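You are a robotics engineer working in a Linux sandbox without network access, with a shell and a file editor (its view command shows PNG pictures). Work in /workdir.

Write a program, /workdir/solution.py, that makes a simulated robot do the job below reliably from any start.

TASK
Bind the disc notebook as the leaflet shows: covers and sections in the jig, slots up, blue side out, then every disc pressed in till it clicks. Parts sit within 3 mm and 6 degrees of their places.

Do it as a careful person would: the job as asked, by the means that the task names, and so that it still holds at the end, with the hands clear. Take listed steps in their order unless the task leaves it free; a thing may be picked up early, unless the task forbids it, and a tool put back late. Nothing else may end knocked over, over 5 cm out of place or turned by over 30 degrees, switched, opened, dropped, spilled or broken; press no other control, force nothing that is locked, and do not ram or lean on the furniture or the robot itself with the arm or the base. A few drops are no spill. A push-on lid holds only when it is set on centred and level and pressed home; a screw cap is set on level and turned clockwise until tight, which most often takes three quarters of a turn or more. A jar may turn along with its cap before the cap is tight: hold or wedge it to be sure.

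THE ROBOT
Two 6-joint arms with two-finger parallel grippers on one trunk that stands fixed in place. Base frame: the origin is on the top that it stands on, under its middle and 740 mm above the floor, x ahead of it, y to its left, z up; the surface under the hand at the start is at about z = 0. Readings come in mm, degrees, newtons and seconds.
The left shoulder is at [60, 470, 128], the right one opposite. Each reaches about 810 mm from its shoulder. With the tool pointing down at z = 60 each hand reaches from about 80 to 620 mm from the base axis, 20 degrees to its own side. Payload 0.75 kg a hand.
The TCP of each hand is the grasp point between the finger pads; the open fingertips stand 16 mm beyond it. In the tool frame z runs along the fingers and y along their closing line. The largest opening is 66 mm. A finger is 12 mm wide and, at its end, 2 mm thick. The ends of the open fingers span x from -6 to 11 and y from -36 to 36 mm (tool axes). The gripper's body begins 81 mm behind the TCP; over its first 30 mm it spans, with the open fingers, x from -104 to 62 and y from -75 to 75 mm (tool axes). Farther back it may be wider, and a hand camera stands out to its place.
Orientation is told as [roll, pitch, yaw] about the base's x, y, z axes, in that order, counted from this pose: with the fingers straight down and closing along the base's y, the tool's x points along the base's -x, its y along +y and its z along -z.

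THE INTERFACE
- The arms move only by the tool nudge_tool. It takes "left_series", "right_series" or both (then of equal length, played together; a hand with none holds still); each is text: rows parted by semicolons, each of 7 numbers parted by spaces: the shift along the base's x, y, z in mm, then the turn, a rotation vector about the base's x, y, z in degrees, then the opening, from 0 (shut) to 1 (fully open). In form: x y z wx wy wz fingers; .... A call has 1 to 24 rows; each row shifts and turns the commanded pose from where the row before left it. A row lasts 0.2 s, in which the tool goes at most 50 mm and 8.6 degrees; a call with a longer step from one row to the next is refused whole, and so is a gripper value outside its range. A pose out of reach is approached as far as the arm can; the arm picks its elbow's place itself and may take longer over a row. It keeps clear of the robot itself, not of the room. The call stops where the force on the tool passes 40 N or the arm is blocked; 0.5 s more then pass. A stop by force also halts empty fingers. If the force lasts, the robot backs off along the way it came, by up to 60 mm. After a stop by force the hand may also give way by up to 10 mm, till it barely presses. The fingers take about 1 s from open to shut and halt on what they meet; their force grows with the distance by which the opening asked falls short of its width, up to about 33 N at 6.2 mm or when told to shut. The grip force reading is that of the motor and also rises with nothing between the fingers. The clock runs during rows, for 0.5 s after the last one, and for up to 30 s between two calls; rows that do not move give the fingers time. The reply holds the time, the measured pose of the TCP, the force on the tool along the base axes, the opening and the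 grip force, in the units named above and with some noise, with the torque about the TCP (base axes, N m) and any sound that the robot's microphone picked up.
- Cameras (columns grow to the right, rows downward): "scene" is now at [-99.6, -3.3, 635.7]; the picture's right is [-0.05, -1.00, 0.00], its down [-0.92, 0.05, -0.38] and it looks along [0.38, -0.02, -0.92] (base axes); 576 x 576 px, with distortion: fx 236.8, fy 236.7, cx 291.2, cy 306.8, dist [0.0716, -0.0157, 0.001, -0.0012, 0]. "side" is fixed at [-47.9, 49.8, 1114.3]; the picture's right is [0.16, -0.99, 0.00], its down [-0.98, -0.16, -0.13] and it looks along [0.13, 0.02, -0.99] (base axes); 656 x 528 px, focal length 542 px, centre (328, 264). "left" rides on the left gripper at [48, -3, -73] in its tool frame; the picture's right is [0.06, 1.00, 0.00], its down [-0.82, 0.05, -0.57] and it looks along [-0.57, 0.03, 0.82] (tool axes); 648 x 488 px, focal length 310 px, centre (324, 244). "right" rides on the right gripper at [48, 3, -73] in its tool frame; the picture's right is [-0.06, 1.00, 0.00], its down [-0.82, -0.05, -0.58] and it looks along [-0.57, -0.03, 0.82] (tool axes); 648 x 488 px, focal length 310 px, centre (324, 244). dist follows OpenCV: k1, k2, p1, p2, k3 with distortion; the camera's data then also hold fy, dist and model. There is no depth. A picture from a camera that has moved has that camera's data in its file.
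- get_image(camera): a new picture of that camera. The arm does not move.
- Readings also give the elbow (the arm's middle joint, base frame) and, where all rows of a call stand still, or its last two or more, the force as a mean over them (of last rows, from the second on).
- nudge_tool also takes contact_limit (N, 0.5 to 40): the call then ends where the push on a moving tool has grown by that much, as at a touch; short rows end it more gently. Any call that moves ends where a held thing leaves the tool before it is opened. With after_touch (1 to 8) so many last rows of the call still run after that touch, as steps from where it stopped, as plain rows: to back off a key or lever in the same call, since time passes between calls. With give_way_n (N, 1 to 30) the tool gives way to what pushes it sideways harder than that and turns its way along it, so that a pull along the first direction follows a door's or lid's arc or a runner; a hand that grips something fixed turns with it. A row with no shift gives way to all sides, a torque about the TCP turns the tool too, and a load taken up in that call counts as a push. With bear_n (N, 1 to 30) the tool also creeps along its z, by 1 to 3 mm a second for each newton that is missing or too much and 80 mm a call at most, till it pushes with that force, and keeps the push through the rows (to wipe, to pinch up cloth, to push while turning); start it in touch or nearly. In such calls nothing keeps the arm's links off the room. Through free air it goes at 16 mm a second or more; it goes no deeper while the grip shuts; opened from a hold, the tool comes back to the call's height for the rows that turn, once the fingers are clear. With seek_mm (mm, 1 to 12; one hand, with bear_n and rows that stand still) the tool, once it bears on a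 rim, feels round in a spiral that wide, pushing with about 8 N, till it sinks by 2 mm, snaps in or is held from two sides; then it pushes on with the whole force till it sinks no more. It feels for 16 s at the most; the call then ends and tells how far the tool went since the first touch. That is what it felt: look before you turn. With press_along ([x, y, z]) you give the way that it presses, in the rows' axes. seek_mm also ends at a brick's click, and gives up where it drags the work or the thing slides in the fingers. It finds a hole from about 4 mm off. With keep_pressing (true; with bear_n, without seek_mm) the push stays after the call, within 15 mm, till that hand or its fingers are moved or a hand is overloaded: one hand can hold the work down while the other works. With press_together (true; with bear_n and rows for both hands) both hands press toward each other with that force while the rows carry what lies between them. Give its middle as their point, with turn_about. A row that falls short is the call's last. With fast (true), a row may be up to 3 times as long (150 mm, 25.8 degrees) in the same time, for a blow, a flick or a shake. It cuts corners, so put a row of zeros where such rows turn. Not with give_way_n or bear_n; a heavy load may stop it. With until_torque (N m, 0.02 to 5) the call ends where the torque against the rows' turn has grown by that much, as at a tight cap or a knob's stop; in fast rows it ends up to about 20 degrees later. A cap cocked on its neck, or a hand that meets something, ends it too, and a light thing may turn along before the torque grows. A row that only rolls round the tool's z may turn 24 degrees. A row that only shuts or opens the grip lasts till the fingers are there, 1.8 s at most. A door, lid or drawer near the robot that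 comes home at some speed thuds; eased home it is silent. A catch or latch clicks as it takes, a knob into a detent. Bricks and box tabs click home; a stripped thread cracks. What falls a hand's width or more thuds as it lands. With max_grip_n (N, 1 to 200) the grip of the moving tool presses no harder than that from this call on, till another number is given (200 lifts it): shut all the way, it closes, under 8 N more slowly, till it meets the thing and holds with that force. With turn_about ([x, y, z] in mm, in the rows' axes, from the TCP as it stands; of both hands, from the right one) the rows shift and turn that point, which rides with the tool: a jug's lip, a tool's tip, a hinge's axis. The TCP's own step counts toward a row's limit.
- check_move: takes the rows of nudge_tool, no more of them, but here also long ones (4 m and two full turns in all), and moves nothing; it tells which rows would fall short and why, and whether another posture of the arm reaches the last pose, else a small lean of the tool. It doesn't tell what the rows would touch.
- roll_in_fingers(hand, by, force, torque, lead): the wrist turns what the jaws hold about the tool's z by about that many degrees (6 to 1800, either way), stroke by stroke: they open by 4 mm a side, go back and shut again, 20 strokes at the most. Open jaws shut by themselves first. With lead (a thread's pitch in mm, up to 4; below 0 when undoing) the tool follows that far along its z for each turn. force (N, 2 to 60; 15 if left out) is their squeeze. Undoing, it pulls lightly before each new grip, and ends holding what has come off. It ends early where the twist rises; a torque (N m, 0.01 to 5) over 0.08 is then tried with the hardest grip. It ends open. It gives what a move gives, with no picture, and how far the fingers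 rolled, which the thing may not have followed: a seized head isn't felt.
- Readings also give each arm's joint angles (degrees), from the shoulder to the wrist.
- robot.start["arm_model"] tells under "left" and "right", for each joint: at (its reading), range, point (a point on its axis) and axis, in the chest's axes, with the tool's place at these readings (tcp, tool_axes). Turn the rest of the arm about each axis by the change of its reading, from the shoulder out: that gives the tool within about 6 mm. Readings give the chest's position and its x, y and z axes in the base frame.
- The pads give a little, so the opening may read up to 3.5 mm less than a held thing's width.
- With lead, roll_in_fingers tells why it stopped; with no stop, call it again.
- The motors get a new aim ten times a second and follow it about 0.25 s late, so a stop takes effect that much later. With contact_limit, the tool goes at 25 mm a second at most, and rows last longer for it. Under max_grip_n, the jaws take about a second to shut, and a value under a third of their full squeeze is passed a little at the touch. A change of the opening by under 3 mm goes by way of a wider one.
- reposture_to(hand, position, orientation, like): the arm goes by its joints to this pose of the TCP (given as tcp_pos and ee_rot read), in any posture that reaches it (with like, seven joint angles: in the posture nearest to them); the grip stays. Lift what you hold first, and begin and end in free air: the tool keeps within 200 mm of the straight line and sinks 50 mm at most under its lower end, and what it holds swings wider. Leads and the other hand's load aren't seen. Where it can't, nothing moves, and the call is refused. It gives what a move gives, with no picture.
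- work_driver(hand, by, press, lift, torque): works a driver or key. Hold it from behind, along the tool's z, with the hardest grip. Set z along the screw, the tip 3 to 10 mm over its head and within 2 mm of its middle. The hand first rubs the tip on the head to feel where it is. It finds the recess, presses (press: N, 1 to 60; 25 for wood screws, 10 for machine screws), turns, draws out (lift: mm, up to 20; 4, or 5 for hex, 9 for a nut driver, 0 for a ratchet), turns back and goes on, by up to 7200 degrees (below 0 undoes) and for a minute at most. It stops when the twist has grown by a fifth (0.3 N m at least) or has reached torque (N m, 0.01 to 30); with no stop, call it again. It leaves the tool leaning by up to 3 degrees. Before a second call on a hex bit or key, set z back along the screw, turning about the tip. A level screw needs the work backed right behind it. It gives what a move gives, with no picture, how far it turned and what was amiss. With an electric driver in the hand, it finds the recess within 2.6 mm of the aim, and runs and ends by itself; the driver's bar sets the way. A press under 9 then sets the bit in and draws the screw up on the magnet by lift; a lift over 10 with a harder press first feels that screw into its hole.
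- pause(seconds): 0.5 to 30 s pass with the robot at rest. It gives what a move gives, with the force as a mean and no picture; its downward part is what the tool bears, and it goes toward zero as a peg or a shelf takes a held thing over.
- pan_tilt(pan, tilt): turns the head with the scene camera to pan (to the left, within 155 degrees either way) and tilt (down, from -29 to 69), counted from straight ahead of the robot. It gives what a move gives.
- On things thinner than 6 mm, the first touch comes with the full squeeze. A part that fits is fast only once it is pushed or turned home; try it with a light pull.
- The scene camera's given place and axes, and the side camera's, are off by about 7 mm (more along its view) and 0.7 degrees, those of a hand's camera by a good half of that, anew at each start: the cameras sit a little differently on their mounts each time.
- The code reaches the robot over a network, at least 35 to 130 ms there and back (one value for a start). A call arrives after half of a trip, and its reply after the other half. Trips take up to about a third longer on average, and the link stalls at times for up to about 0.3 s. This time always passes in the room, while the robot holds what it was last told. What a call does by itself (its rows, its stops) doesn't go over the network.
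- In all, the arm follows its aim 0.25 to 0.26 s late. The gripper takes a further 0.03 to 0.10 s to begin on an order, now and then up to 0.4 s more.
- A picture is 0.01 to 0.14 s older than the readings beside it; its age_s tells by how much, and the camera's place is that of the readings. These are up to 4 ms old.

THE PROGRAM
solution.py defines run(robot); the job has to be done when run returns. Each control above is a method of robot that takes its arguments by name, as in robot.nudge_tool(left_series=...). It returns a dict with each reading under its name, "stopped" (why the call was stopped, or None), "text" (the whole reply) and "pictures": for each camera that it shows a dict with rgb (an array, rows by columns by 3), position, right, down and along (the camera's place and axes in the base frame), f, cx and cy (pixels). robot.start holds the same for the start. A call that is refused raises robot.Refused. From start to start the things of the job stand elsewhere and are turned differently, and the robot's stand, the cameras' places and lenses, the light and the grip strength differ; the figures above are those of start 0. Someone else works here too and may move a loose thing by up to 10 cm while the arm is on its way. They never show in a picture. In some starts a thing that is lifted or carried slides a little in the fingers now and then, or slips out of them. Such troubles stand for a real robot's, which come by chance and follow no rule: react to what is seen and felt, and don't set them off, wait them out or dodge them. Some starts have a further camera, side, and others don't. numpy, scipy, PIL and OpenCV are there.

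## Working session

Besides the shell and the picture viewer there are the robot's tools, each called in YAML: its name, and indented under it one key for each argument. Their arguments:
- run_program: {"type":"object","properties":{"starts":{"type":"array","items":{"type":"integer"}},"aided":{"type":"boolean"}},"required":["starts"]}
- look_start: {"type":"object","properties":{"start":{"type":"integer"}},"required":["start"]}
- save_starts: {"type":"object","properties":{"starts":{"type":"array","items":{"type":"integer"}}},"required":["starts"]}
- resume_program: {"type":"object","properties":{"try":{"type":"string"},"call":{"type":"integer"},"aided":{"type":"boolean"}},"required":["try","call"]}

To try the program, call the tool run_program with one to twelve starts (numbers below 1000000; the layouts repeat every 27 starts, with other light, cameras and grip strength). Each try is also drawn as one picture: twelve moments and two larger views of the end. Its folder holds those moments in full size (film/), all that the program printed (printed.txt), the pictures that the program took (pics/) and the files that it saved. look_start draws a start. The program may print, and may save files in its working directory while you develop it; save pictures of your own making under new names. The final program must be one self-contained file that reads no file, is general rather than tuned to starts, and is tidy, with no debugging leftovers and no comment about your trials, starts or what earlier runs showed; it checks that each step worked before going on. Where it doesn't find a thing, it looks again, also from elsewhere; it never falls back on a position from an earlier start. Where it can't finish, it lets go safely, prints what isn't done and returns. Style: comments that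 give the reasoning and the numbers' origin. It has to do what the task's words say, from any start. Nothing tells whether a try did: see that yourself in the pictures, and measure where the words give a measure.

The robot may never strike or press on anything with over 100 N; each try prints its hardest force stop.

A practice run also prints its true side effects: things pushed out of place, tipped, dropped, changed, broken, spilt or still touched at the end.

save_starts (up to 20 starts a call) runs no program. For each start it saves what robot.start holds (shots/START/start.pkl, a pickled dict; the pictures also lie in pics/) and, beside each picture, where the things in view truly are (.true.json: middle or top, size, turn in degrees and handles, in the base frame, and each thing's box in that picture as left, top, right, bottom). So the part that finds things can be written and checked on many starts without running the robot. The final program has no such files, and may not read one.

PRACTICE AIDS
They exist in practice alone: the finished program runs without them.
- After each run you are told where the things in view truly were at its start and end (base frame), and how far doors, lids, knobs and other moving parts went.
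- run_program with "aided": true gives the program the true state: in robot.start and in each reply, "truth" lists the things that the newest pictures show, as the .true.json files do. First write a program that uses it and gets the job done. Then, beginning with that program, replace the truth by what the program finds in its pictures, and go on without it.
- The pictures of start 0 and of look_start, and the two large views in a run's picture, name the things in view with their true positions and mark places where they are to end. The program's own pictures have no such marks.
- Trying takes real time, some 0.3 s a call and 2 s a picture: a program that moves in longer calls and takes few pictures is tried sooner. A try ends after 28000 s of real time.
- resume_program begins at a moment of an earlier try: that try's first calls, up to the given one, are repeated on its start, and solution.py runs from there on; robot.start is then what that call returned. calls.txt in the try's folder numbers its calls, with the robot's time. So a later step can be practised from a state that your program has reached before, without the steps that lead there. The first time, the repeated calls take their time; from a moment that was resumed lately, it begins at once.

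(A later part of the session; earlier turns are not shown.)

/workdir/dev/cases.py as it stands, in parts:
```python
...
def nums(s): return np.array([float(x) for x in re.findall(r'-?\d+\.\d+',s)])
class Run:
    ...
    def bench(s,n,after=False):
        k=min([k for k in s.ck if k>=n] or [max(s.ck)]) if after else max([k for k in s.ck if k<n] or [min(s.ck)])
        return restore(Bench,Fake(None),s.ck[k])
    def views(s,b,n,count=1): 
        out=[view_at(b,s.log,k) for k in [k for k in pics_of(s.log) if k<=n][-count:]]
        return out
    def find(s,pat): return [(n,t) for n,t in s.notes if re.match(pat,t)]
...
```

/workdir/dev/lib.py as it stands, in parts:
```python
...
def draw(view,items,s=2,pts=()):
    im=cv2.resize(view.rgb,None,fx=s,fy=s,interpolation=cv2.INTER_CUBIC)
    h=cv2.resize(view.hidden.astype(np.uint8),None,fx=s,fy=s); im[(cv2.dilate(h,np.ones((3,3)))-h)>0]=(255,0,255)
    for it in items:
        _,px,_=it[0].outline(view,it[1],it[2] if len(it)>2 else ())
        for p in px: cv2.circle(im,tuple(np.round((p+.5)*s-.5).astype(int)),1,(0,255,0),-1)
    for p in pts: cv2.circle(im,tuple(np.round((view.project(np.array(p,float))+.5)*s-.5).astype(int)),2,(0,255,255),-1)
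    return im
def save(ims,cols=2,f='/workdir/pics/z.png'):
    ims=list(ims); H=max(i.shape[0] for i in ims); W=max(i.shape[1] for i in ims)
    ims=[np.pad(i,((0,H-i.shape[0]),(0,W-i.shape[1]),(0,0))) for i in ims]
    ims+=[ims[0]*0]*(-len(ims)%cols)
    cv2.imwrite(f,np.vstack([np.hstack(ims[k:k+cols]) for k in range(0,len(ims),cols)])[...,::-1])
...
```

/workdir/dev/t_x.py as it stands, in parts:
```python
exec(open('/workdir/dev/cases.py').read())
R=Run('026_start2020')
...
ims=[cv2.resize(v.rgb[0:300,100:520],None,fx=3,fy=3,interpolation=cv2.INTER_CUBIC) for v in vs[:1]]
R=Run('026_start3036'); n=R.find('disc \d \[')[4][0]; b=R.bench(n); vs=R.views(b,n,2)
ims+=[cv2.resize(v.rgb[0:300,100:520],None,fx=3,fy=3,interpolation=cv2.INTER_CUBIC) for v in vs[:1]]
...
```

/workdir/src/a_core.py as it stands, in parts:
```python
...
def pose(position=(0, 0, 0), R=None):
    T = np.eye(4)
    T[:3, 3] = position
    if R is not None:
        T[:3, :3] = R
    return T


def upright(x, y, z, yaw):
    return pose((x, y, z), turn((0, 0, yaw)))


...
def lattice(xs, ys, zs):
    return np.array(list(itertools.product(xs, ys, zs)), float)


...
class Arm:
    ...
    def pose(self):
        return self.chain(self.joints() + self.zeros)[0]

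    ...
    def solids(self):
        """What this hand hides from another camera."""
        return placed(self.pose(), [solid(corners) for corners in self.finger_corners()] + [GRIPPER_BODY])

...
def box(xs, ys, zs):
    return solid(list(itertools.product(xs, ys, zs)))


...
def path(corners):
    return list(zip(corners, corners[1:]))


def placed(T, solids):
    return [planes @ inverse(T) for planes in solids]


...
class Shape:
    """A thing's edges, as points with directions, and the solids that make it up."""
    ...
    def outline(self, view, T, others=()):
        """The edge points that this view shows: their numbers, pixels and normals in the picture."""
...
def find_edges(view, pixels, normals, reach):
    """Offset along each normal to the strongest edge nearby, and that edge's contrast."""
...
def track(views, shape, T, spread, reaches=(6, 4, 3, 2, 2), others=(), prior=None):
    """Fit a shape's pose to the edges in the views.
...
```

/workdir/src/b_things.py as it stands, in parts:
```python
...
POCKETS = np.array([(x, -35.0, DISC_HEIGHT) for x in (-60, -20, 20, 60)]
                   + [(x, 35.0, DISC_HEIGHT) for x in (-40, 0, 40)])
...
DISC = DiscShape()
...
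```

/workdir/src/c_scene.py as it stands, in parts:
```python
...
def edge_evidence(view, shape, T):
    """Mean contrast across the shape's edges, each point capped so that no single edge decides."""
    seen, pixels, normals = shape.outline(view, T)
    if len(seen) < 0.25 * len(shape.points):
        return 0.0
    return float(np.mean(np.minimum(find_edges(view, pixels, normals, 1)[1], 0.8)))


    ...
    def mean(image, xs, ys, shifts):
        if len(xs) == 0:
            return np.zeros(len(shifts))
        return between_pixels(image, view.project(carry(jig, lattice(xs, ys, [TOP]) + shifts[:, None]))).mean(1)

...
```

View /workdir/pics/z.png

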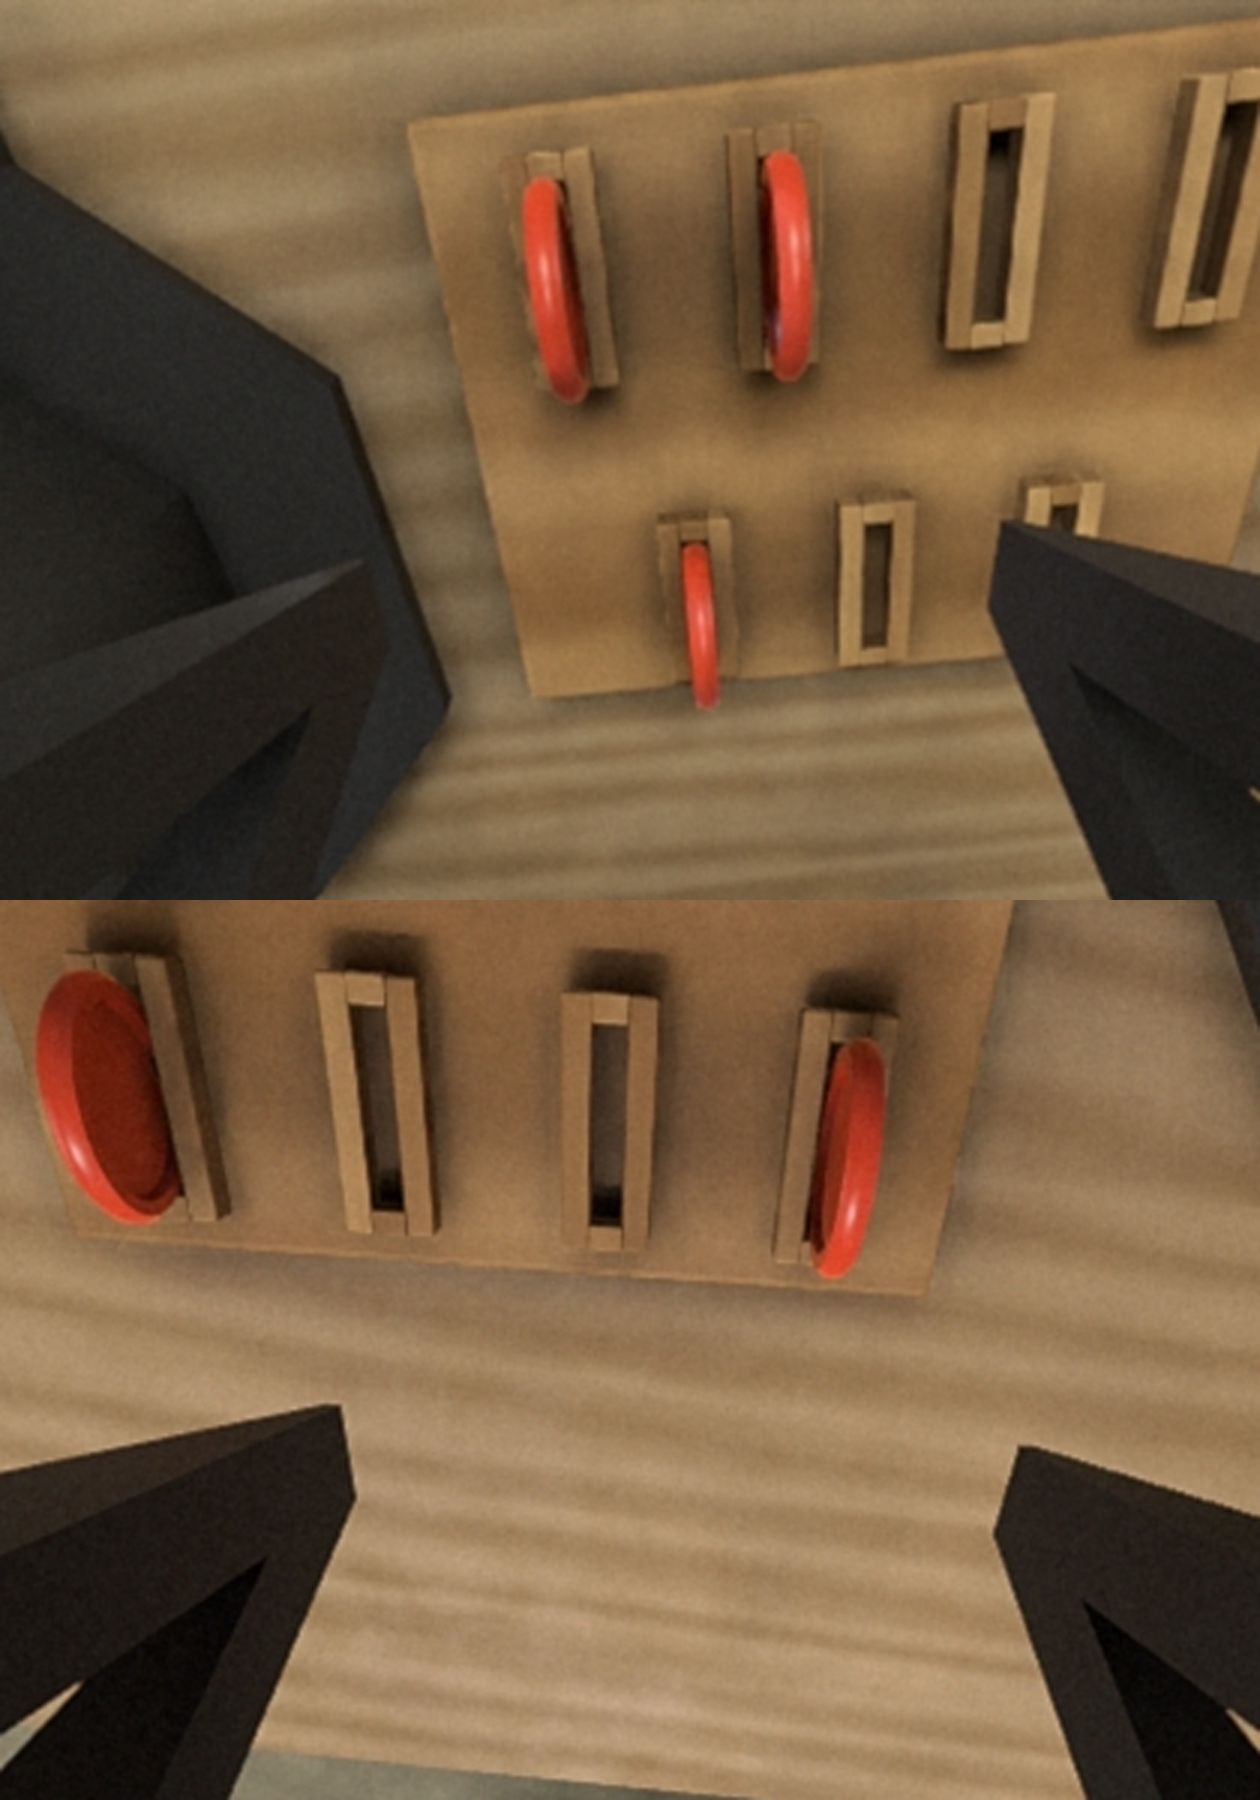

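```bash
cd /workdir && cat > dev/t_stand2.py <<'E'
exec(open('/workdir/dev/cases.py').read())
from scipy.optimize import minimize
RUNS=[os.path.basename(d) for d in sorted(glob.glob('/workdir/runs/026_*'))]
def shape(p):
    px,py,pz,ox,oy,ix,iy,top=p
    def rect(xs,ys,z): return path(lattice(xs,ys,[z])[[0,1,3,2,0]].tolist())
    edges=rect((-px,px),(-py,py),pz); solids=[box((-px,px),(-py,py),(0,pz))]
    for x,y,_ in POCKETS:
        edges+=rect((x-ox,x+ox),(y-oy,y+oy),top)+rect((x-ix,x+ix),(y-iy,y+iy),top)
        solids.append(box((x-ox,x+ox),(y-oy,y+oy),(pz,top)))
    return Shape(edges,solids)
cases=[]
for run in RUNS[:12]:
    R=Run(run)
    f=R.find(r'disc \d \[')
    for k in (3,5):
        if k>=len(f): continue
        n=f[k][0]; b=R.bench(n); vs=R.views(b,n,2)
        t=[t for m,t in R.find('stand') if m==n][-1]; v=nums(t)
        T=upright(v[0],v[1],0,v[2]); cases.append([vs,T,list(b.pockets)])
p=np.array([85,62,14,7,23,3,19,22.])
def others(T,pk): return [s for q in pk for s in placed(T@pose(POCKETS[q]),DISC.solids)]
for it in range(3):
    S=shape(p); sh=[]
    for c in cases:
        fit=track(c[0],S,c[1],(3,3,0.7,.3,.3,2),others=others(c[1],c[2])); c[1]=fit.T; sh.append(fit.share)
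    print(p,np.array(sh))
    def ev(q):
        S=shape(q); return np.mean([edge_evidence(v,S,c[1]) for c in cases for v in c[0]])
    def ev(q):
        S=shape(q); tot=[]
        for c in cases:
            for v in c[0]:
                seen,px,nm=S.outline(v,c[1]); 
                if len(seen)==0: continue
                o,ct=find_edges(v,px,nm,2); tot.append(np.mean(np.minimum(ct,1)*np.exp(-(o/0.7)**2)))
        return np.mean(tot)
    for i in range(8):
        ds=np.array([-1,-.5,-.2,0,.2,.5,1])*(2 if i==2 else 1)
        sc=[ev(p+d*np.eye(8)[i]) for d in ds]; p[i]+=ds[np.argmax(sc)]
print(p, [c[1][2,3].round(1) for c in cases])
S=shape(p)
save([draw(c[0][0],[(S,c[1],others(c[1],c[2]))],1.5) if 0 else draw(c[0][0],[(S,c[1],others(c[1],c[2]))],2)[:600] for c in cases[:4]],2)
E
time python3 dev/t_stand2.py
```

```text
[85.00 62.00 14.00  7.00 23.00  3.00 19.00 22.00] [0.49 0.51 0.50 0.47 0.47 0.14 0.60 0.59 0.49 0.43 0.52 0.50 0.41 0.50 0.50 0.42 0.49 0.41 0.50 0.52 0.54 0.48 0.49 0.40]
[84.80 62.00 14.00  8.00 22.80  3.20 20.00 22.00] [0.75 0.82 0.61 0.73 0.83 0.13 0.84 0.79 0.78 0.72 0.69 0.67 0.67 0.85 0.68 0.67 0.56 0.61 0.79 0.81 0.86 0.74 0.72 0.63]
[84.60 62.00 13.60  8.00 22.80  3.20 19.80 22.20] [0.80 0.82 0.68 0.75 0.84 0.15 0.86 0.89 0.79 0.73 0.76 0.70 0.71 0.86 0.71 0.69 0.67 0.63 0.83 0.84 0.87 0.79 0.75 0.68]
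[84.40 62.00 13.60  8.00 22.80  3.20 19.80 22.20] [np.float64(-2.4), np.float64(-2.2), np.float64(-1.3), np.float64(-1.3), np.float64(-3.9), np.float64(0.6), np.float64(-2.9), np.float64(-2.8), np.float64(-1.9), np.float64(-1.7), np.float64(-3.5), np.float64(-4.1), np.float64(-2.0), np.float64(-2.8), np.float64(-3.2), np.float64(-3.6), np.float64(-1.3), np.float64(-1.9), np.float64(-2.5), np.float64(-3.1), np.float64(-2.7), np.float64(-1.5), np.float64(-1.1), np.float64(-1.4)]
real	0m14.733s
user	0m13.730s
sys	0m0.602s
```

View /workdir/pics/z.png

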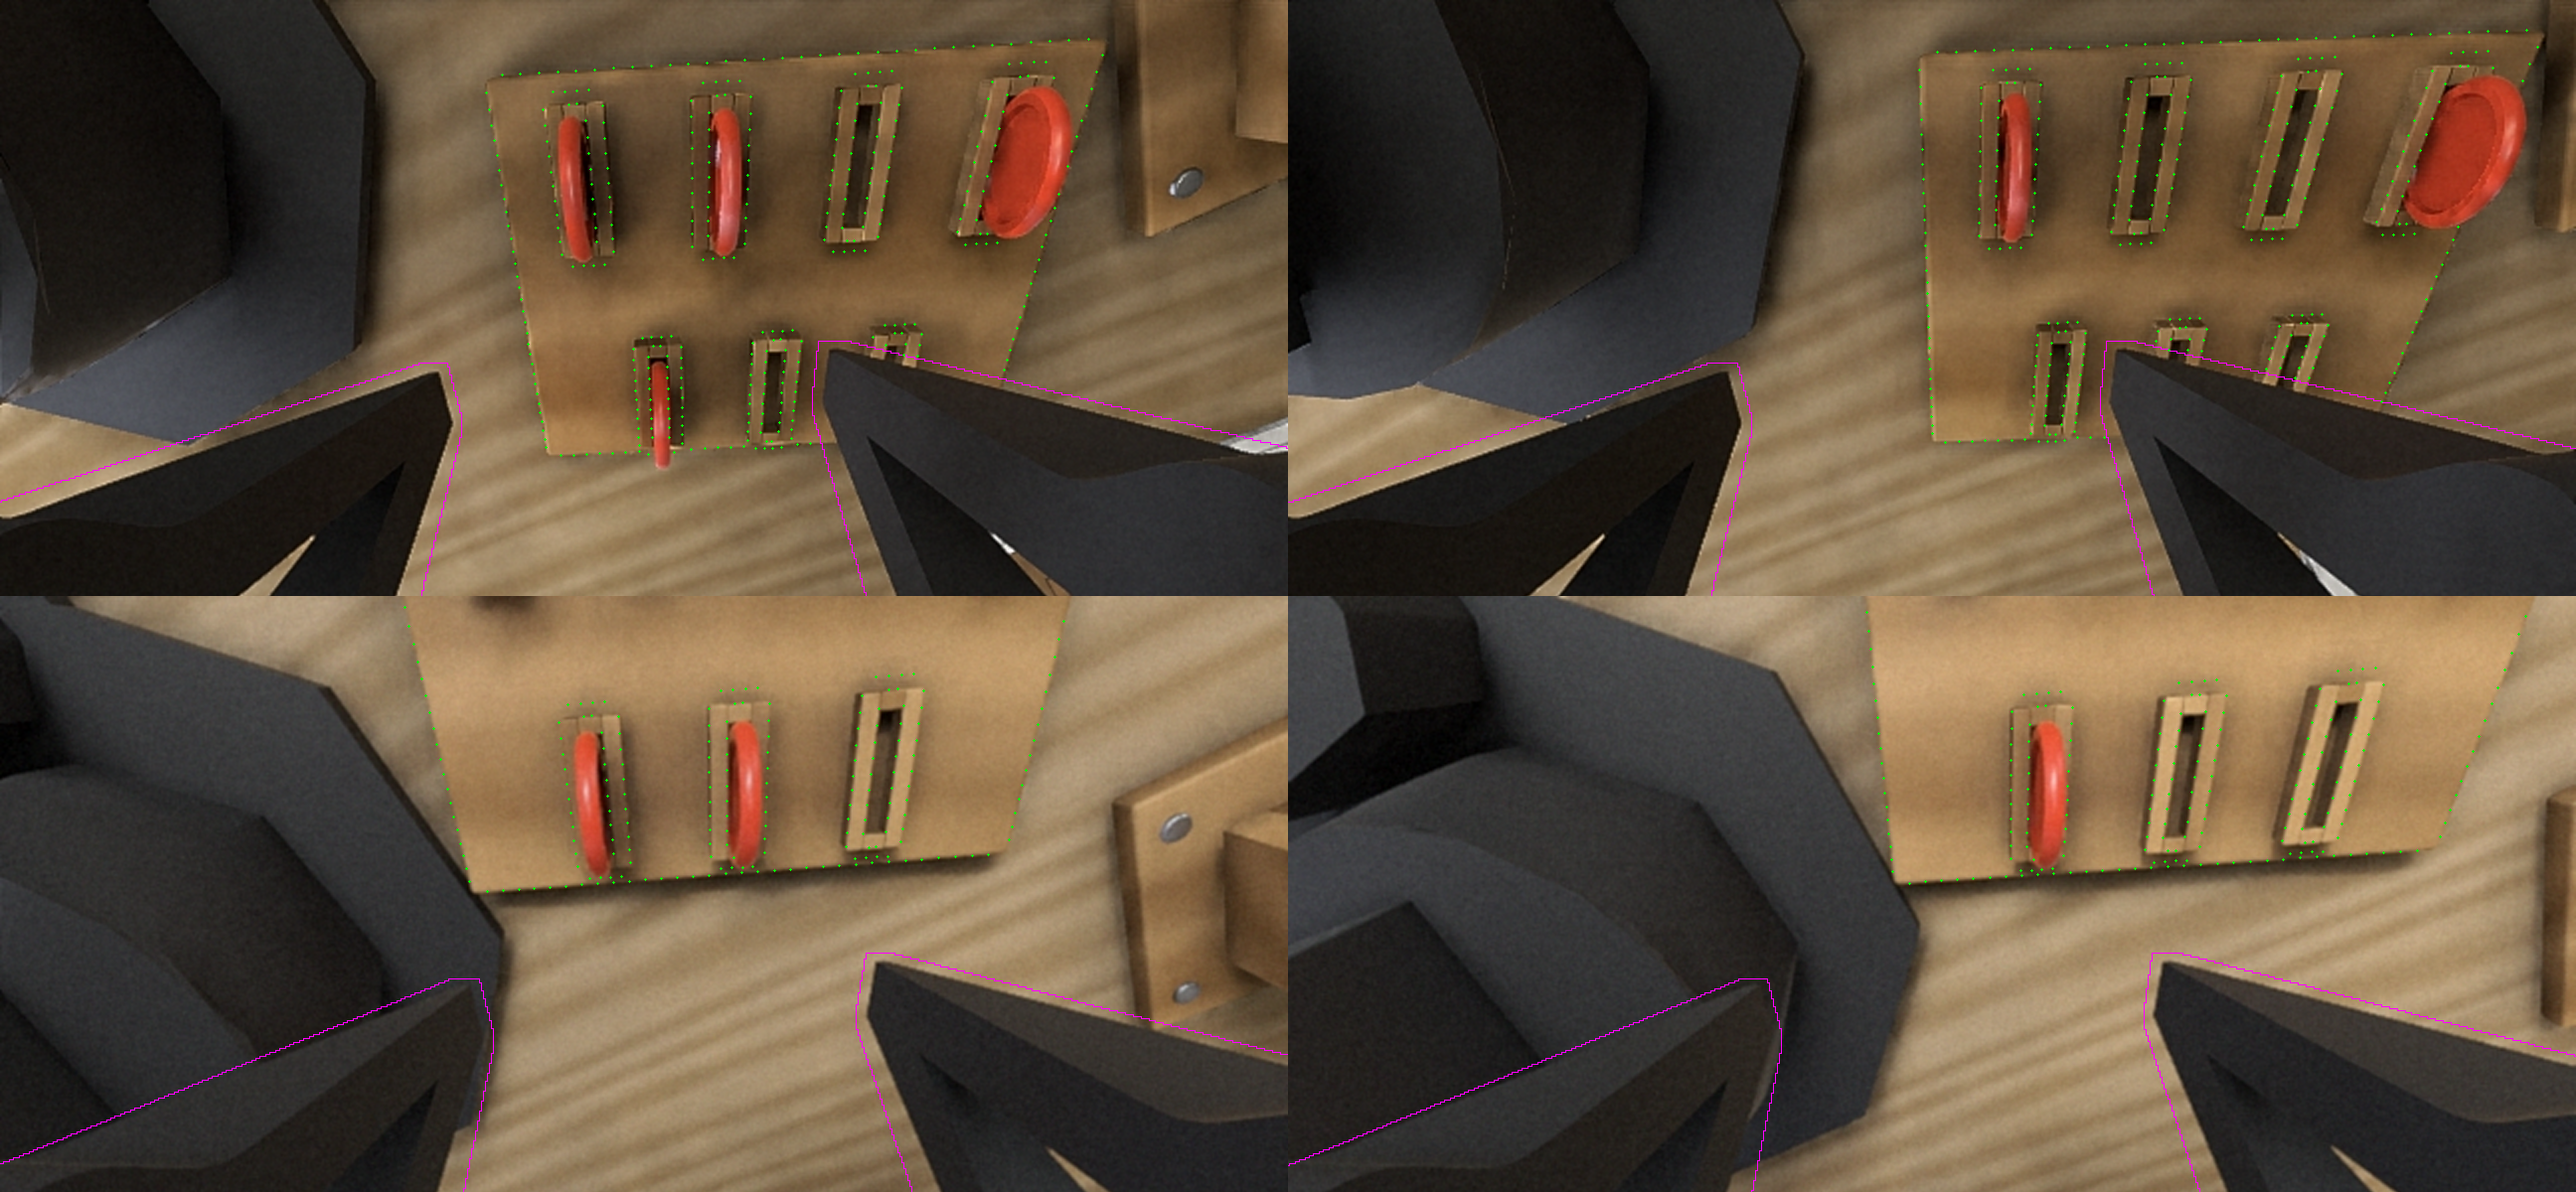

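```bash
cd /workdir && sed -i 's/^p=np.array(.*/p=np.array([85,62,12,8,20,3.2,16,21.])/; s/for it in range(3)/for it in range(5)/' dev/t_stand2.py && time python3 dev/t_stand2.py
```

```text
[85.00 62.00 12.00  8.00 20.00  3.20 16.00 21.00] [0.81 0.86 0.71 0.83 0.87 0.14 0.90 0.93 0.83 0.84 0.75 0.62 0.83 0.95 0.76 0.62 0.63 0.69 0.85 0.90 0.91 0.84 0.84 0.64]
[84.80 62.00 12.00  8.00 20.00  3.20 15.80 21.00] [0.83 0.89 0.73 0.84 0.89 0.13 0.92 0.96 0.85 0.84 0.82 0.68 0.85 0.96 0.80 0.65 0.67 0.71 0.87 0.91 0.92 0.85 0.85 0.66]
[84.60 62.00 12.00  8.00 20.00  3.20 15.80 21.00] [0.84 0.88 0.74 0.85 0.88 0.14 0.92 0.97 0.85 0.84 0.86 0.68 0.87 0.95 0.81 0.66 0.70 0.73 0.86 0.91 0.89 0.86 0.86 0.66]
[84.60 62.00 12.00  8.00 20.00  3.20 15.80 21.00] [0.84 0.88 0.75 0.85 0.88 0.14 0.92 0.97 0.84 0.84 0.87 0.68 0.87 0.95 0.81 0.66 0.70 0.73 0.85 0.91 0.88 0.86 0.85 0.66]
[84.60 62.00 12.00  8.00 20.00  3.20 15.80 21.00] [0.84 0.88 0.75 0.86 0.88 0.14 0.92 0.97 0.85 0.84 0.88 0.68 0.87 0.96 0.81 0.66 0.71 0.73 0.86 0.91 0.88 0.86 0.86 0.66]
[84.60 62.00 12.00  8.00 20.00  3.20 15.80 21.00] [np.float64(-1.1), np.float64(-0.9), np.float64(0.0), np.float64(0.2), np.float64(-2.7), np.float64(-1.1), np.float64(-1.5), np.float64(-1.3), np.float64(-0.5), np.float64(-0.4), np.float64(-2.1), np.float64(-2.8), np.float64(-0.9), np.float64(-1.4), np.float64(-1.8), np.float64(-2.2), np.float64(0.1), np.float64(-0.8), np.float64(-1.2), np.float64(-1.7), np.float64(-1.3), np.float64(-0.1), np.float64(0.4), np.float64(-0.4)]
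real	0m21.061s
user	0m20.679s
sys	0m0.287s
```

View /workdir/pics/z.png

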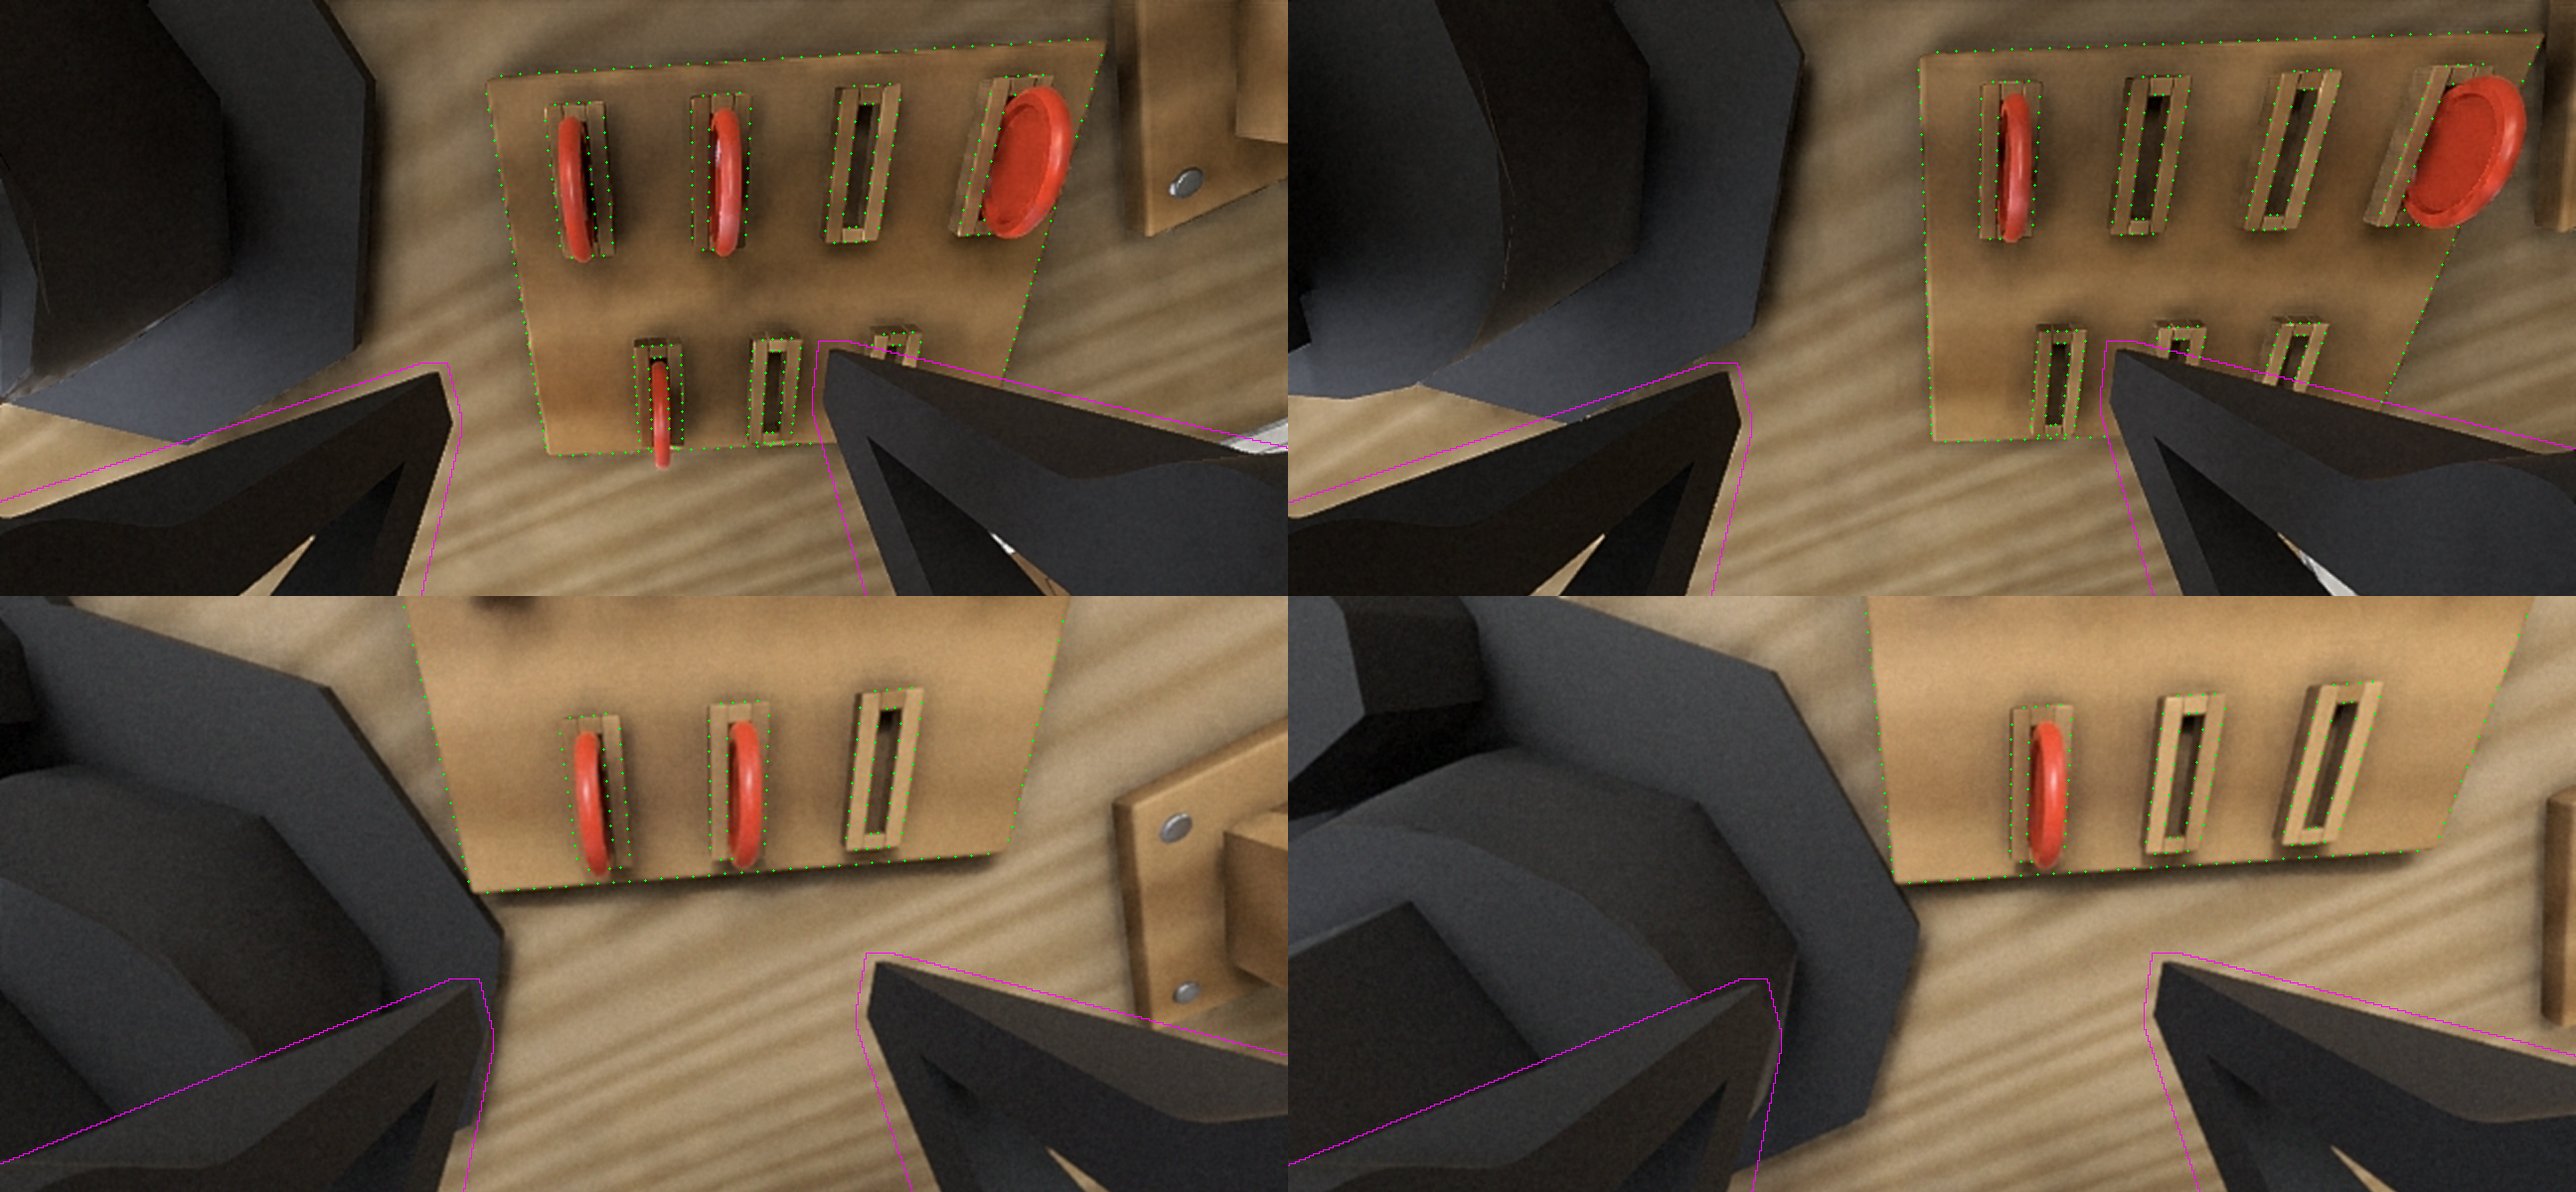

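```bash
cd /workdir && cat src/d_calib.py; cat dev/t_disc.py; cat dev/ed.py; grep -n "DISC\b\|DISC\.\|STAND\|redness\|copy" src/*.py
```

```text
# --------------------------------------------------------------- calibration

def fit_mount(pictures, mount):
    """The hand camera's pose in the tool frame, from the outline of the open fingers.

    The fingers are dark and stand still in the picture, so the brightest value of each pixel over
    several pictures shows them on a clean, light ground.
    """
    view = View({**pictures[0], 'rgb': np.max([p['rgb'] for p in pictures], 0)}, mount)
    light = cv2.GaussianBlur(np.minimum(view.soft.max(2), 11), (0, 0), 1.5)
    _, pixels, normals = FINGERS.outline(view, np.eye(4))
    # Each normal is turned to point away from its own finger's axis.
    axis = view.project(FINGERS.points * [0, 1, 1] + [PAD_X, 0, -3])
    outward = normals * np.sign(((pixels - axis) * normals).sum(1, keepdims=True))
    shifts = lattice(*[np.arange(-15, 15.1, 1.5)] * 3)
    pixels = view.project(FINGERS.points + shifts[:, None])
    contrast = (at_pixels(light, pixels + 4 * outward) - at_pixels(light, pixels - 4 * outward)).mean(1)
    T = pose(shifts[np.argmax(contrast)])
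    fit = track([view], FINGERS, T, (6, 6, 6, 0.3, 0.3, 0.3), (5, 3, 2, 2))
    note('mount', fit.share)
    return inverse(fit.T) @ mount


def best_track(views, shape, starts, spread, kicks, enough, others=(), tries=60, prior=None):
    """Track from several first guesses, then from kicks off the best one until the share is `enough`.

    Parallel edges a few millimetres apart trap a single fit; a kick of that size frees it. With a
    `prior`, a fit far from that pose has to be clearly better to count.
    """
    def attempt(T):
        return track(views, shape, T, spread, (8, 6, 4, 3, 2, 2), others, prior)

    def merit(fit):
        drift = 0 if prior is None else np.linalg.norm(gap(np.eye(4), inverse(prior) @ fit.T) / spread)
        return fit.share - 0.02 * drift

    best = max(map(attempt, starts), key=merit)
    for kick in np.random.default_rng(0).normal(size=(tries, 6)):
        if best.share >= enough:
            break
        best = max(best, attempt(best.T @ twist(kick * kicks)), key=merit)
    return best


def lock_on_jig(view, guess):
    """The jig's pose in a near view whose camera may be off by centimetres and degrees."""
    maps, steps = colour_maps(view), np.arange(-48, 49, 4)
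    starts = [upright(x, y, rise, yaw) for rise in (-16, 0, 16)
              for _, (x, y, yaw) in search(jig_score(view, maps, rise), guess[0, 3] + steps, guess[1, 3] + steps,
                                           yaw_of(guess) + np.arange(-10, 11, 2), 2)]
    fit = best_track([view], JIG, starts, (20, 20, 20, 5, 5, 5), (6, 5, 8, 2.5, 2.5, 0.7), 0.8, tries=120)
    return track([view], JIG, fit.T, (20, 20, 20, 5, 5, 5), (3, 2, 2))


def adjust(arms, sightings, jig):
    """Fit the arms' joint zeros, their cameras' aim and the jig's place to sightings of the jig.

    A sighting is (side, joint readings, the jig's pose in the camera, its covariance). The jig
    stands level on the table. Returns its pose and each sighting's misfit, in standard deviations.
    """
    tips = pose((0, 0, TIP))
    # Beside the picture's own doubt, the arm's flex differs a little from pose to pose.
    flex = np.diag([0.4, 0.4, 0.4, 0.15, 0.15, 0.15]) ** 2
    whiteners = [np.linalg.cholesky(np.linalg.inv(4 * s[3] + flex)).T for s in sightings]
    # Joint zeros may be off by degrees; the camera is tied to the fingertips by their outline.
    doubt = np.r_[np.full(6, 2.0), np.full(3, 0.3), np.full(3, 0.5)]

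    def unpack(x):
        own = dict(zip(arms, x[3:].reshape(-1, 12)))
        mounts = {side: tips @ twist(own[side][6:]) @ inverse(tips) @ arms[side].fitted_mount for side in arms}
        return upright(x[0], x[1], 0, x[2]), own, mounts

    def misfits(x):
        T, own, mounts = unpack(x)
        return np.array([W @ gap(np.eye(4), inverse(T) @ arms[side].chain(q + own[side][:6])[0] @ mounts[side] @ seen)
                         for W, (side, q, seen, _) in zip(whiteners, sightings)])

    first = np.r_[jig[:2, 3], yaw_of(jig), np.concatenate([np.r_[a.zeros, np.zeros(6)] for a in arms.values()])]
    x = least_squares(lambda x: np.r_[misfits(x).ravel(), (x[3:].reshape(-1, 12) / doubt).ravel(),
                                      (x[:3] - first[:3]) / (15, 15, 2)], first, loss='soft_l1', f_scale=2).x
    jig, own, mounts = unpack(x)
    for side, arm in arms.items():
        arm.zeros, arm.mount = own[side][:6], mounts[side]
    return jig, np.sqrt(np.mean(misfits(x) ** 2, 1))
exec(open('/workdir/dev/cases.py').read())
def one(run):
    R=Run(run); out=[]; rng=np.random.default_rng(0); rows=[]
    lasts=[n for n,t in R.find('last look')]
    for n,t in R.find('disc '):
        b=R.bench(n); vs=R.views(b,n,2); number=int(t.split()[1])
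        if number not in b.pockets: continue
        old=nums([t for m,t in R.notes if m==n and t.startswith('stand')][-1])
        m=[k for k in lasts if k in pics_of(R.log,n+1)[:1]]; lv=R.views(b,m[0])[0] if m else None
        stub(b.disc_arm,vs); NOTES.clear(); T=b.sight_disc(number); d=NOTES[-1]; s=NOTES[-2]
        row=[np.linalg.norm(s[2]-old[:2]),s[4],d[3],d[4]]
        if lv is not None and T is not None:
            def look(T):
                f=track([lv.redness()], DISC, T, (1.5, 1.5, 1, 0.01, 2, 2), others=b.around_disc(number)); return f.share,colour_at([lv],'red',carry(f.T,DISC_CROWN))
            neg=np.array([look(shifted(T,(r*np.cos(a),r*np.sin(a),0))) for r,a in zip(rng.uniform(12,100,4),rng.uniform(0,6.3,4))])
            rows.append(row+list(look(T))+list(neg[np.argmax(neg[:,0])]))
        else: print(run,n,row)
    return np.array(rows).reshape(-1,8)
A=np.concatenate(list(pmap(one))); print(len(A))
for q in (0,1,5,50,90,95,99,100): print(q,np.percentile(A,q,axis=0))
print(A[A[:,4]<0.42][:,4:6].T); print(A[A[:,6]>0.25][:,6:].T)
def sub(f,a,b,n=1):
    f='/workdir/src/'+f if '/' not in f else f
    s=open(f).read(); assert s.count(a)>=1,(f,a); open(f,'w').write(s.replace(a,b) if n==0 else s.replace(a,b,n))
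def between(f,a,b,new):
    f='/workdir/src/'+f if '/' not in f else f
    s=open(f).read(); i=s.index(a); j=s.index(b,i) if b else len(s); open(f,'w').write(s[:i]+new+s[j:])
src/a_core.py:2:import copy
src/a_core.py:394:    def redness(self):
src/a_core.py:396:        view, (red, green, blue) = copy.copy(self), cv2.split(self.soft ** 2)
src/b_things.py:28:STAND = (85.0, 62.0, 22.0)          # half length, half width and top of the stand
src/b_things.py:106:DISC = DiscShape()
src/b_things.py:110:STAND_BODY = box((-STAND[0], STAND[0]), (-STAND[1], STAND[1]), (0, STAND[2] + 2))
src/c_scene.py:223:    solids = [solid for T in discs for solid in placed(T, DISC.solids)]
src/c_scene.py:258:    redness = np.log(strip[..., 0] + 1) - np.log(strip[..., 1:].max(2) + 1)
src/c_scene.py:259:    redness = np.maximum(redness - np.interp(np.arange(len(rays)), (400, 600), (0.1, 0.25))[:, None], 0)
src/c_scene.py:263:    fall = np.clip(np.roll(redness, 4, 0) - np.roll(redness, -4, 0), -0.3, 0.3)
src/c_scene.py:270:    red = np.cumsum(np.clip((redness[:, np.abs(across) < 1.5].mean(1) - 0.08) / 0.08, -1, 1))
src/g_discs.py:24:        fit = best_track([view.redness() for view in views], DISC, [self.pocket(number)], (5, 5, 0.7, 0.01, 4, 3),
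src/g_discs.py:31:        return placed(self.stand, [STAND_BODY]) + [solid for other in self.pockets if other != number
src/g_discs.py:32:                                                   for solid in placed(self.pocket(other), DISC.solids)]
src/g_discs.py:57:        pivot = pose((0, 0, STAND[2] - 3 - DISC_HEIGHT))
src/g_discs.py:83:            fit = track([view.redness()], DISC, disc, (1.5, 1.5, 1, 0.01, 2, 2), others=self.around_disc(number))
src/g_discs.py:99:                                      lattice((-1, 1), np.linspace(-1, 1, 11), [0])] * STAND)
```

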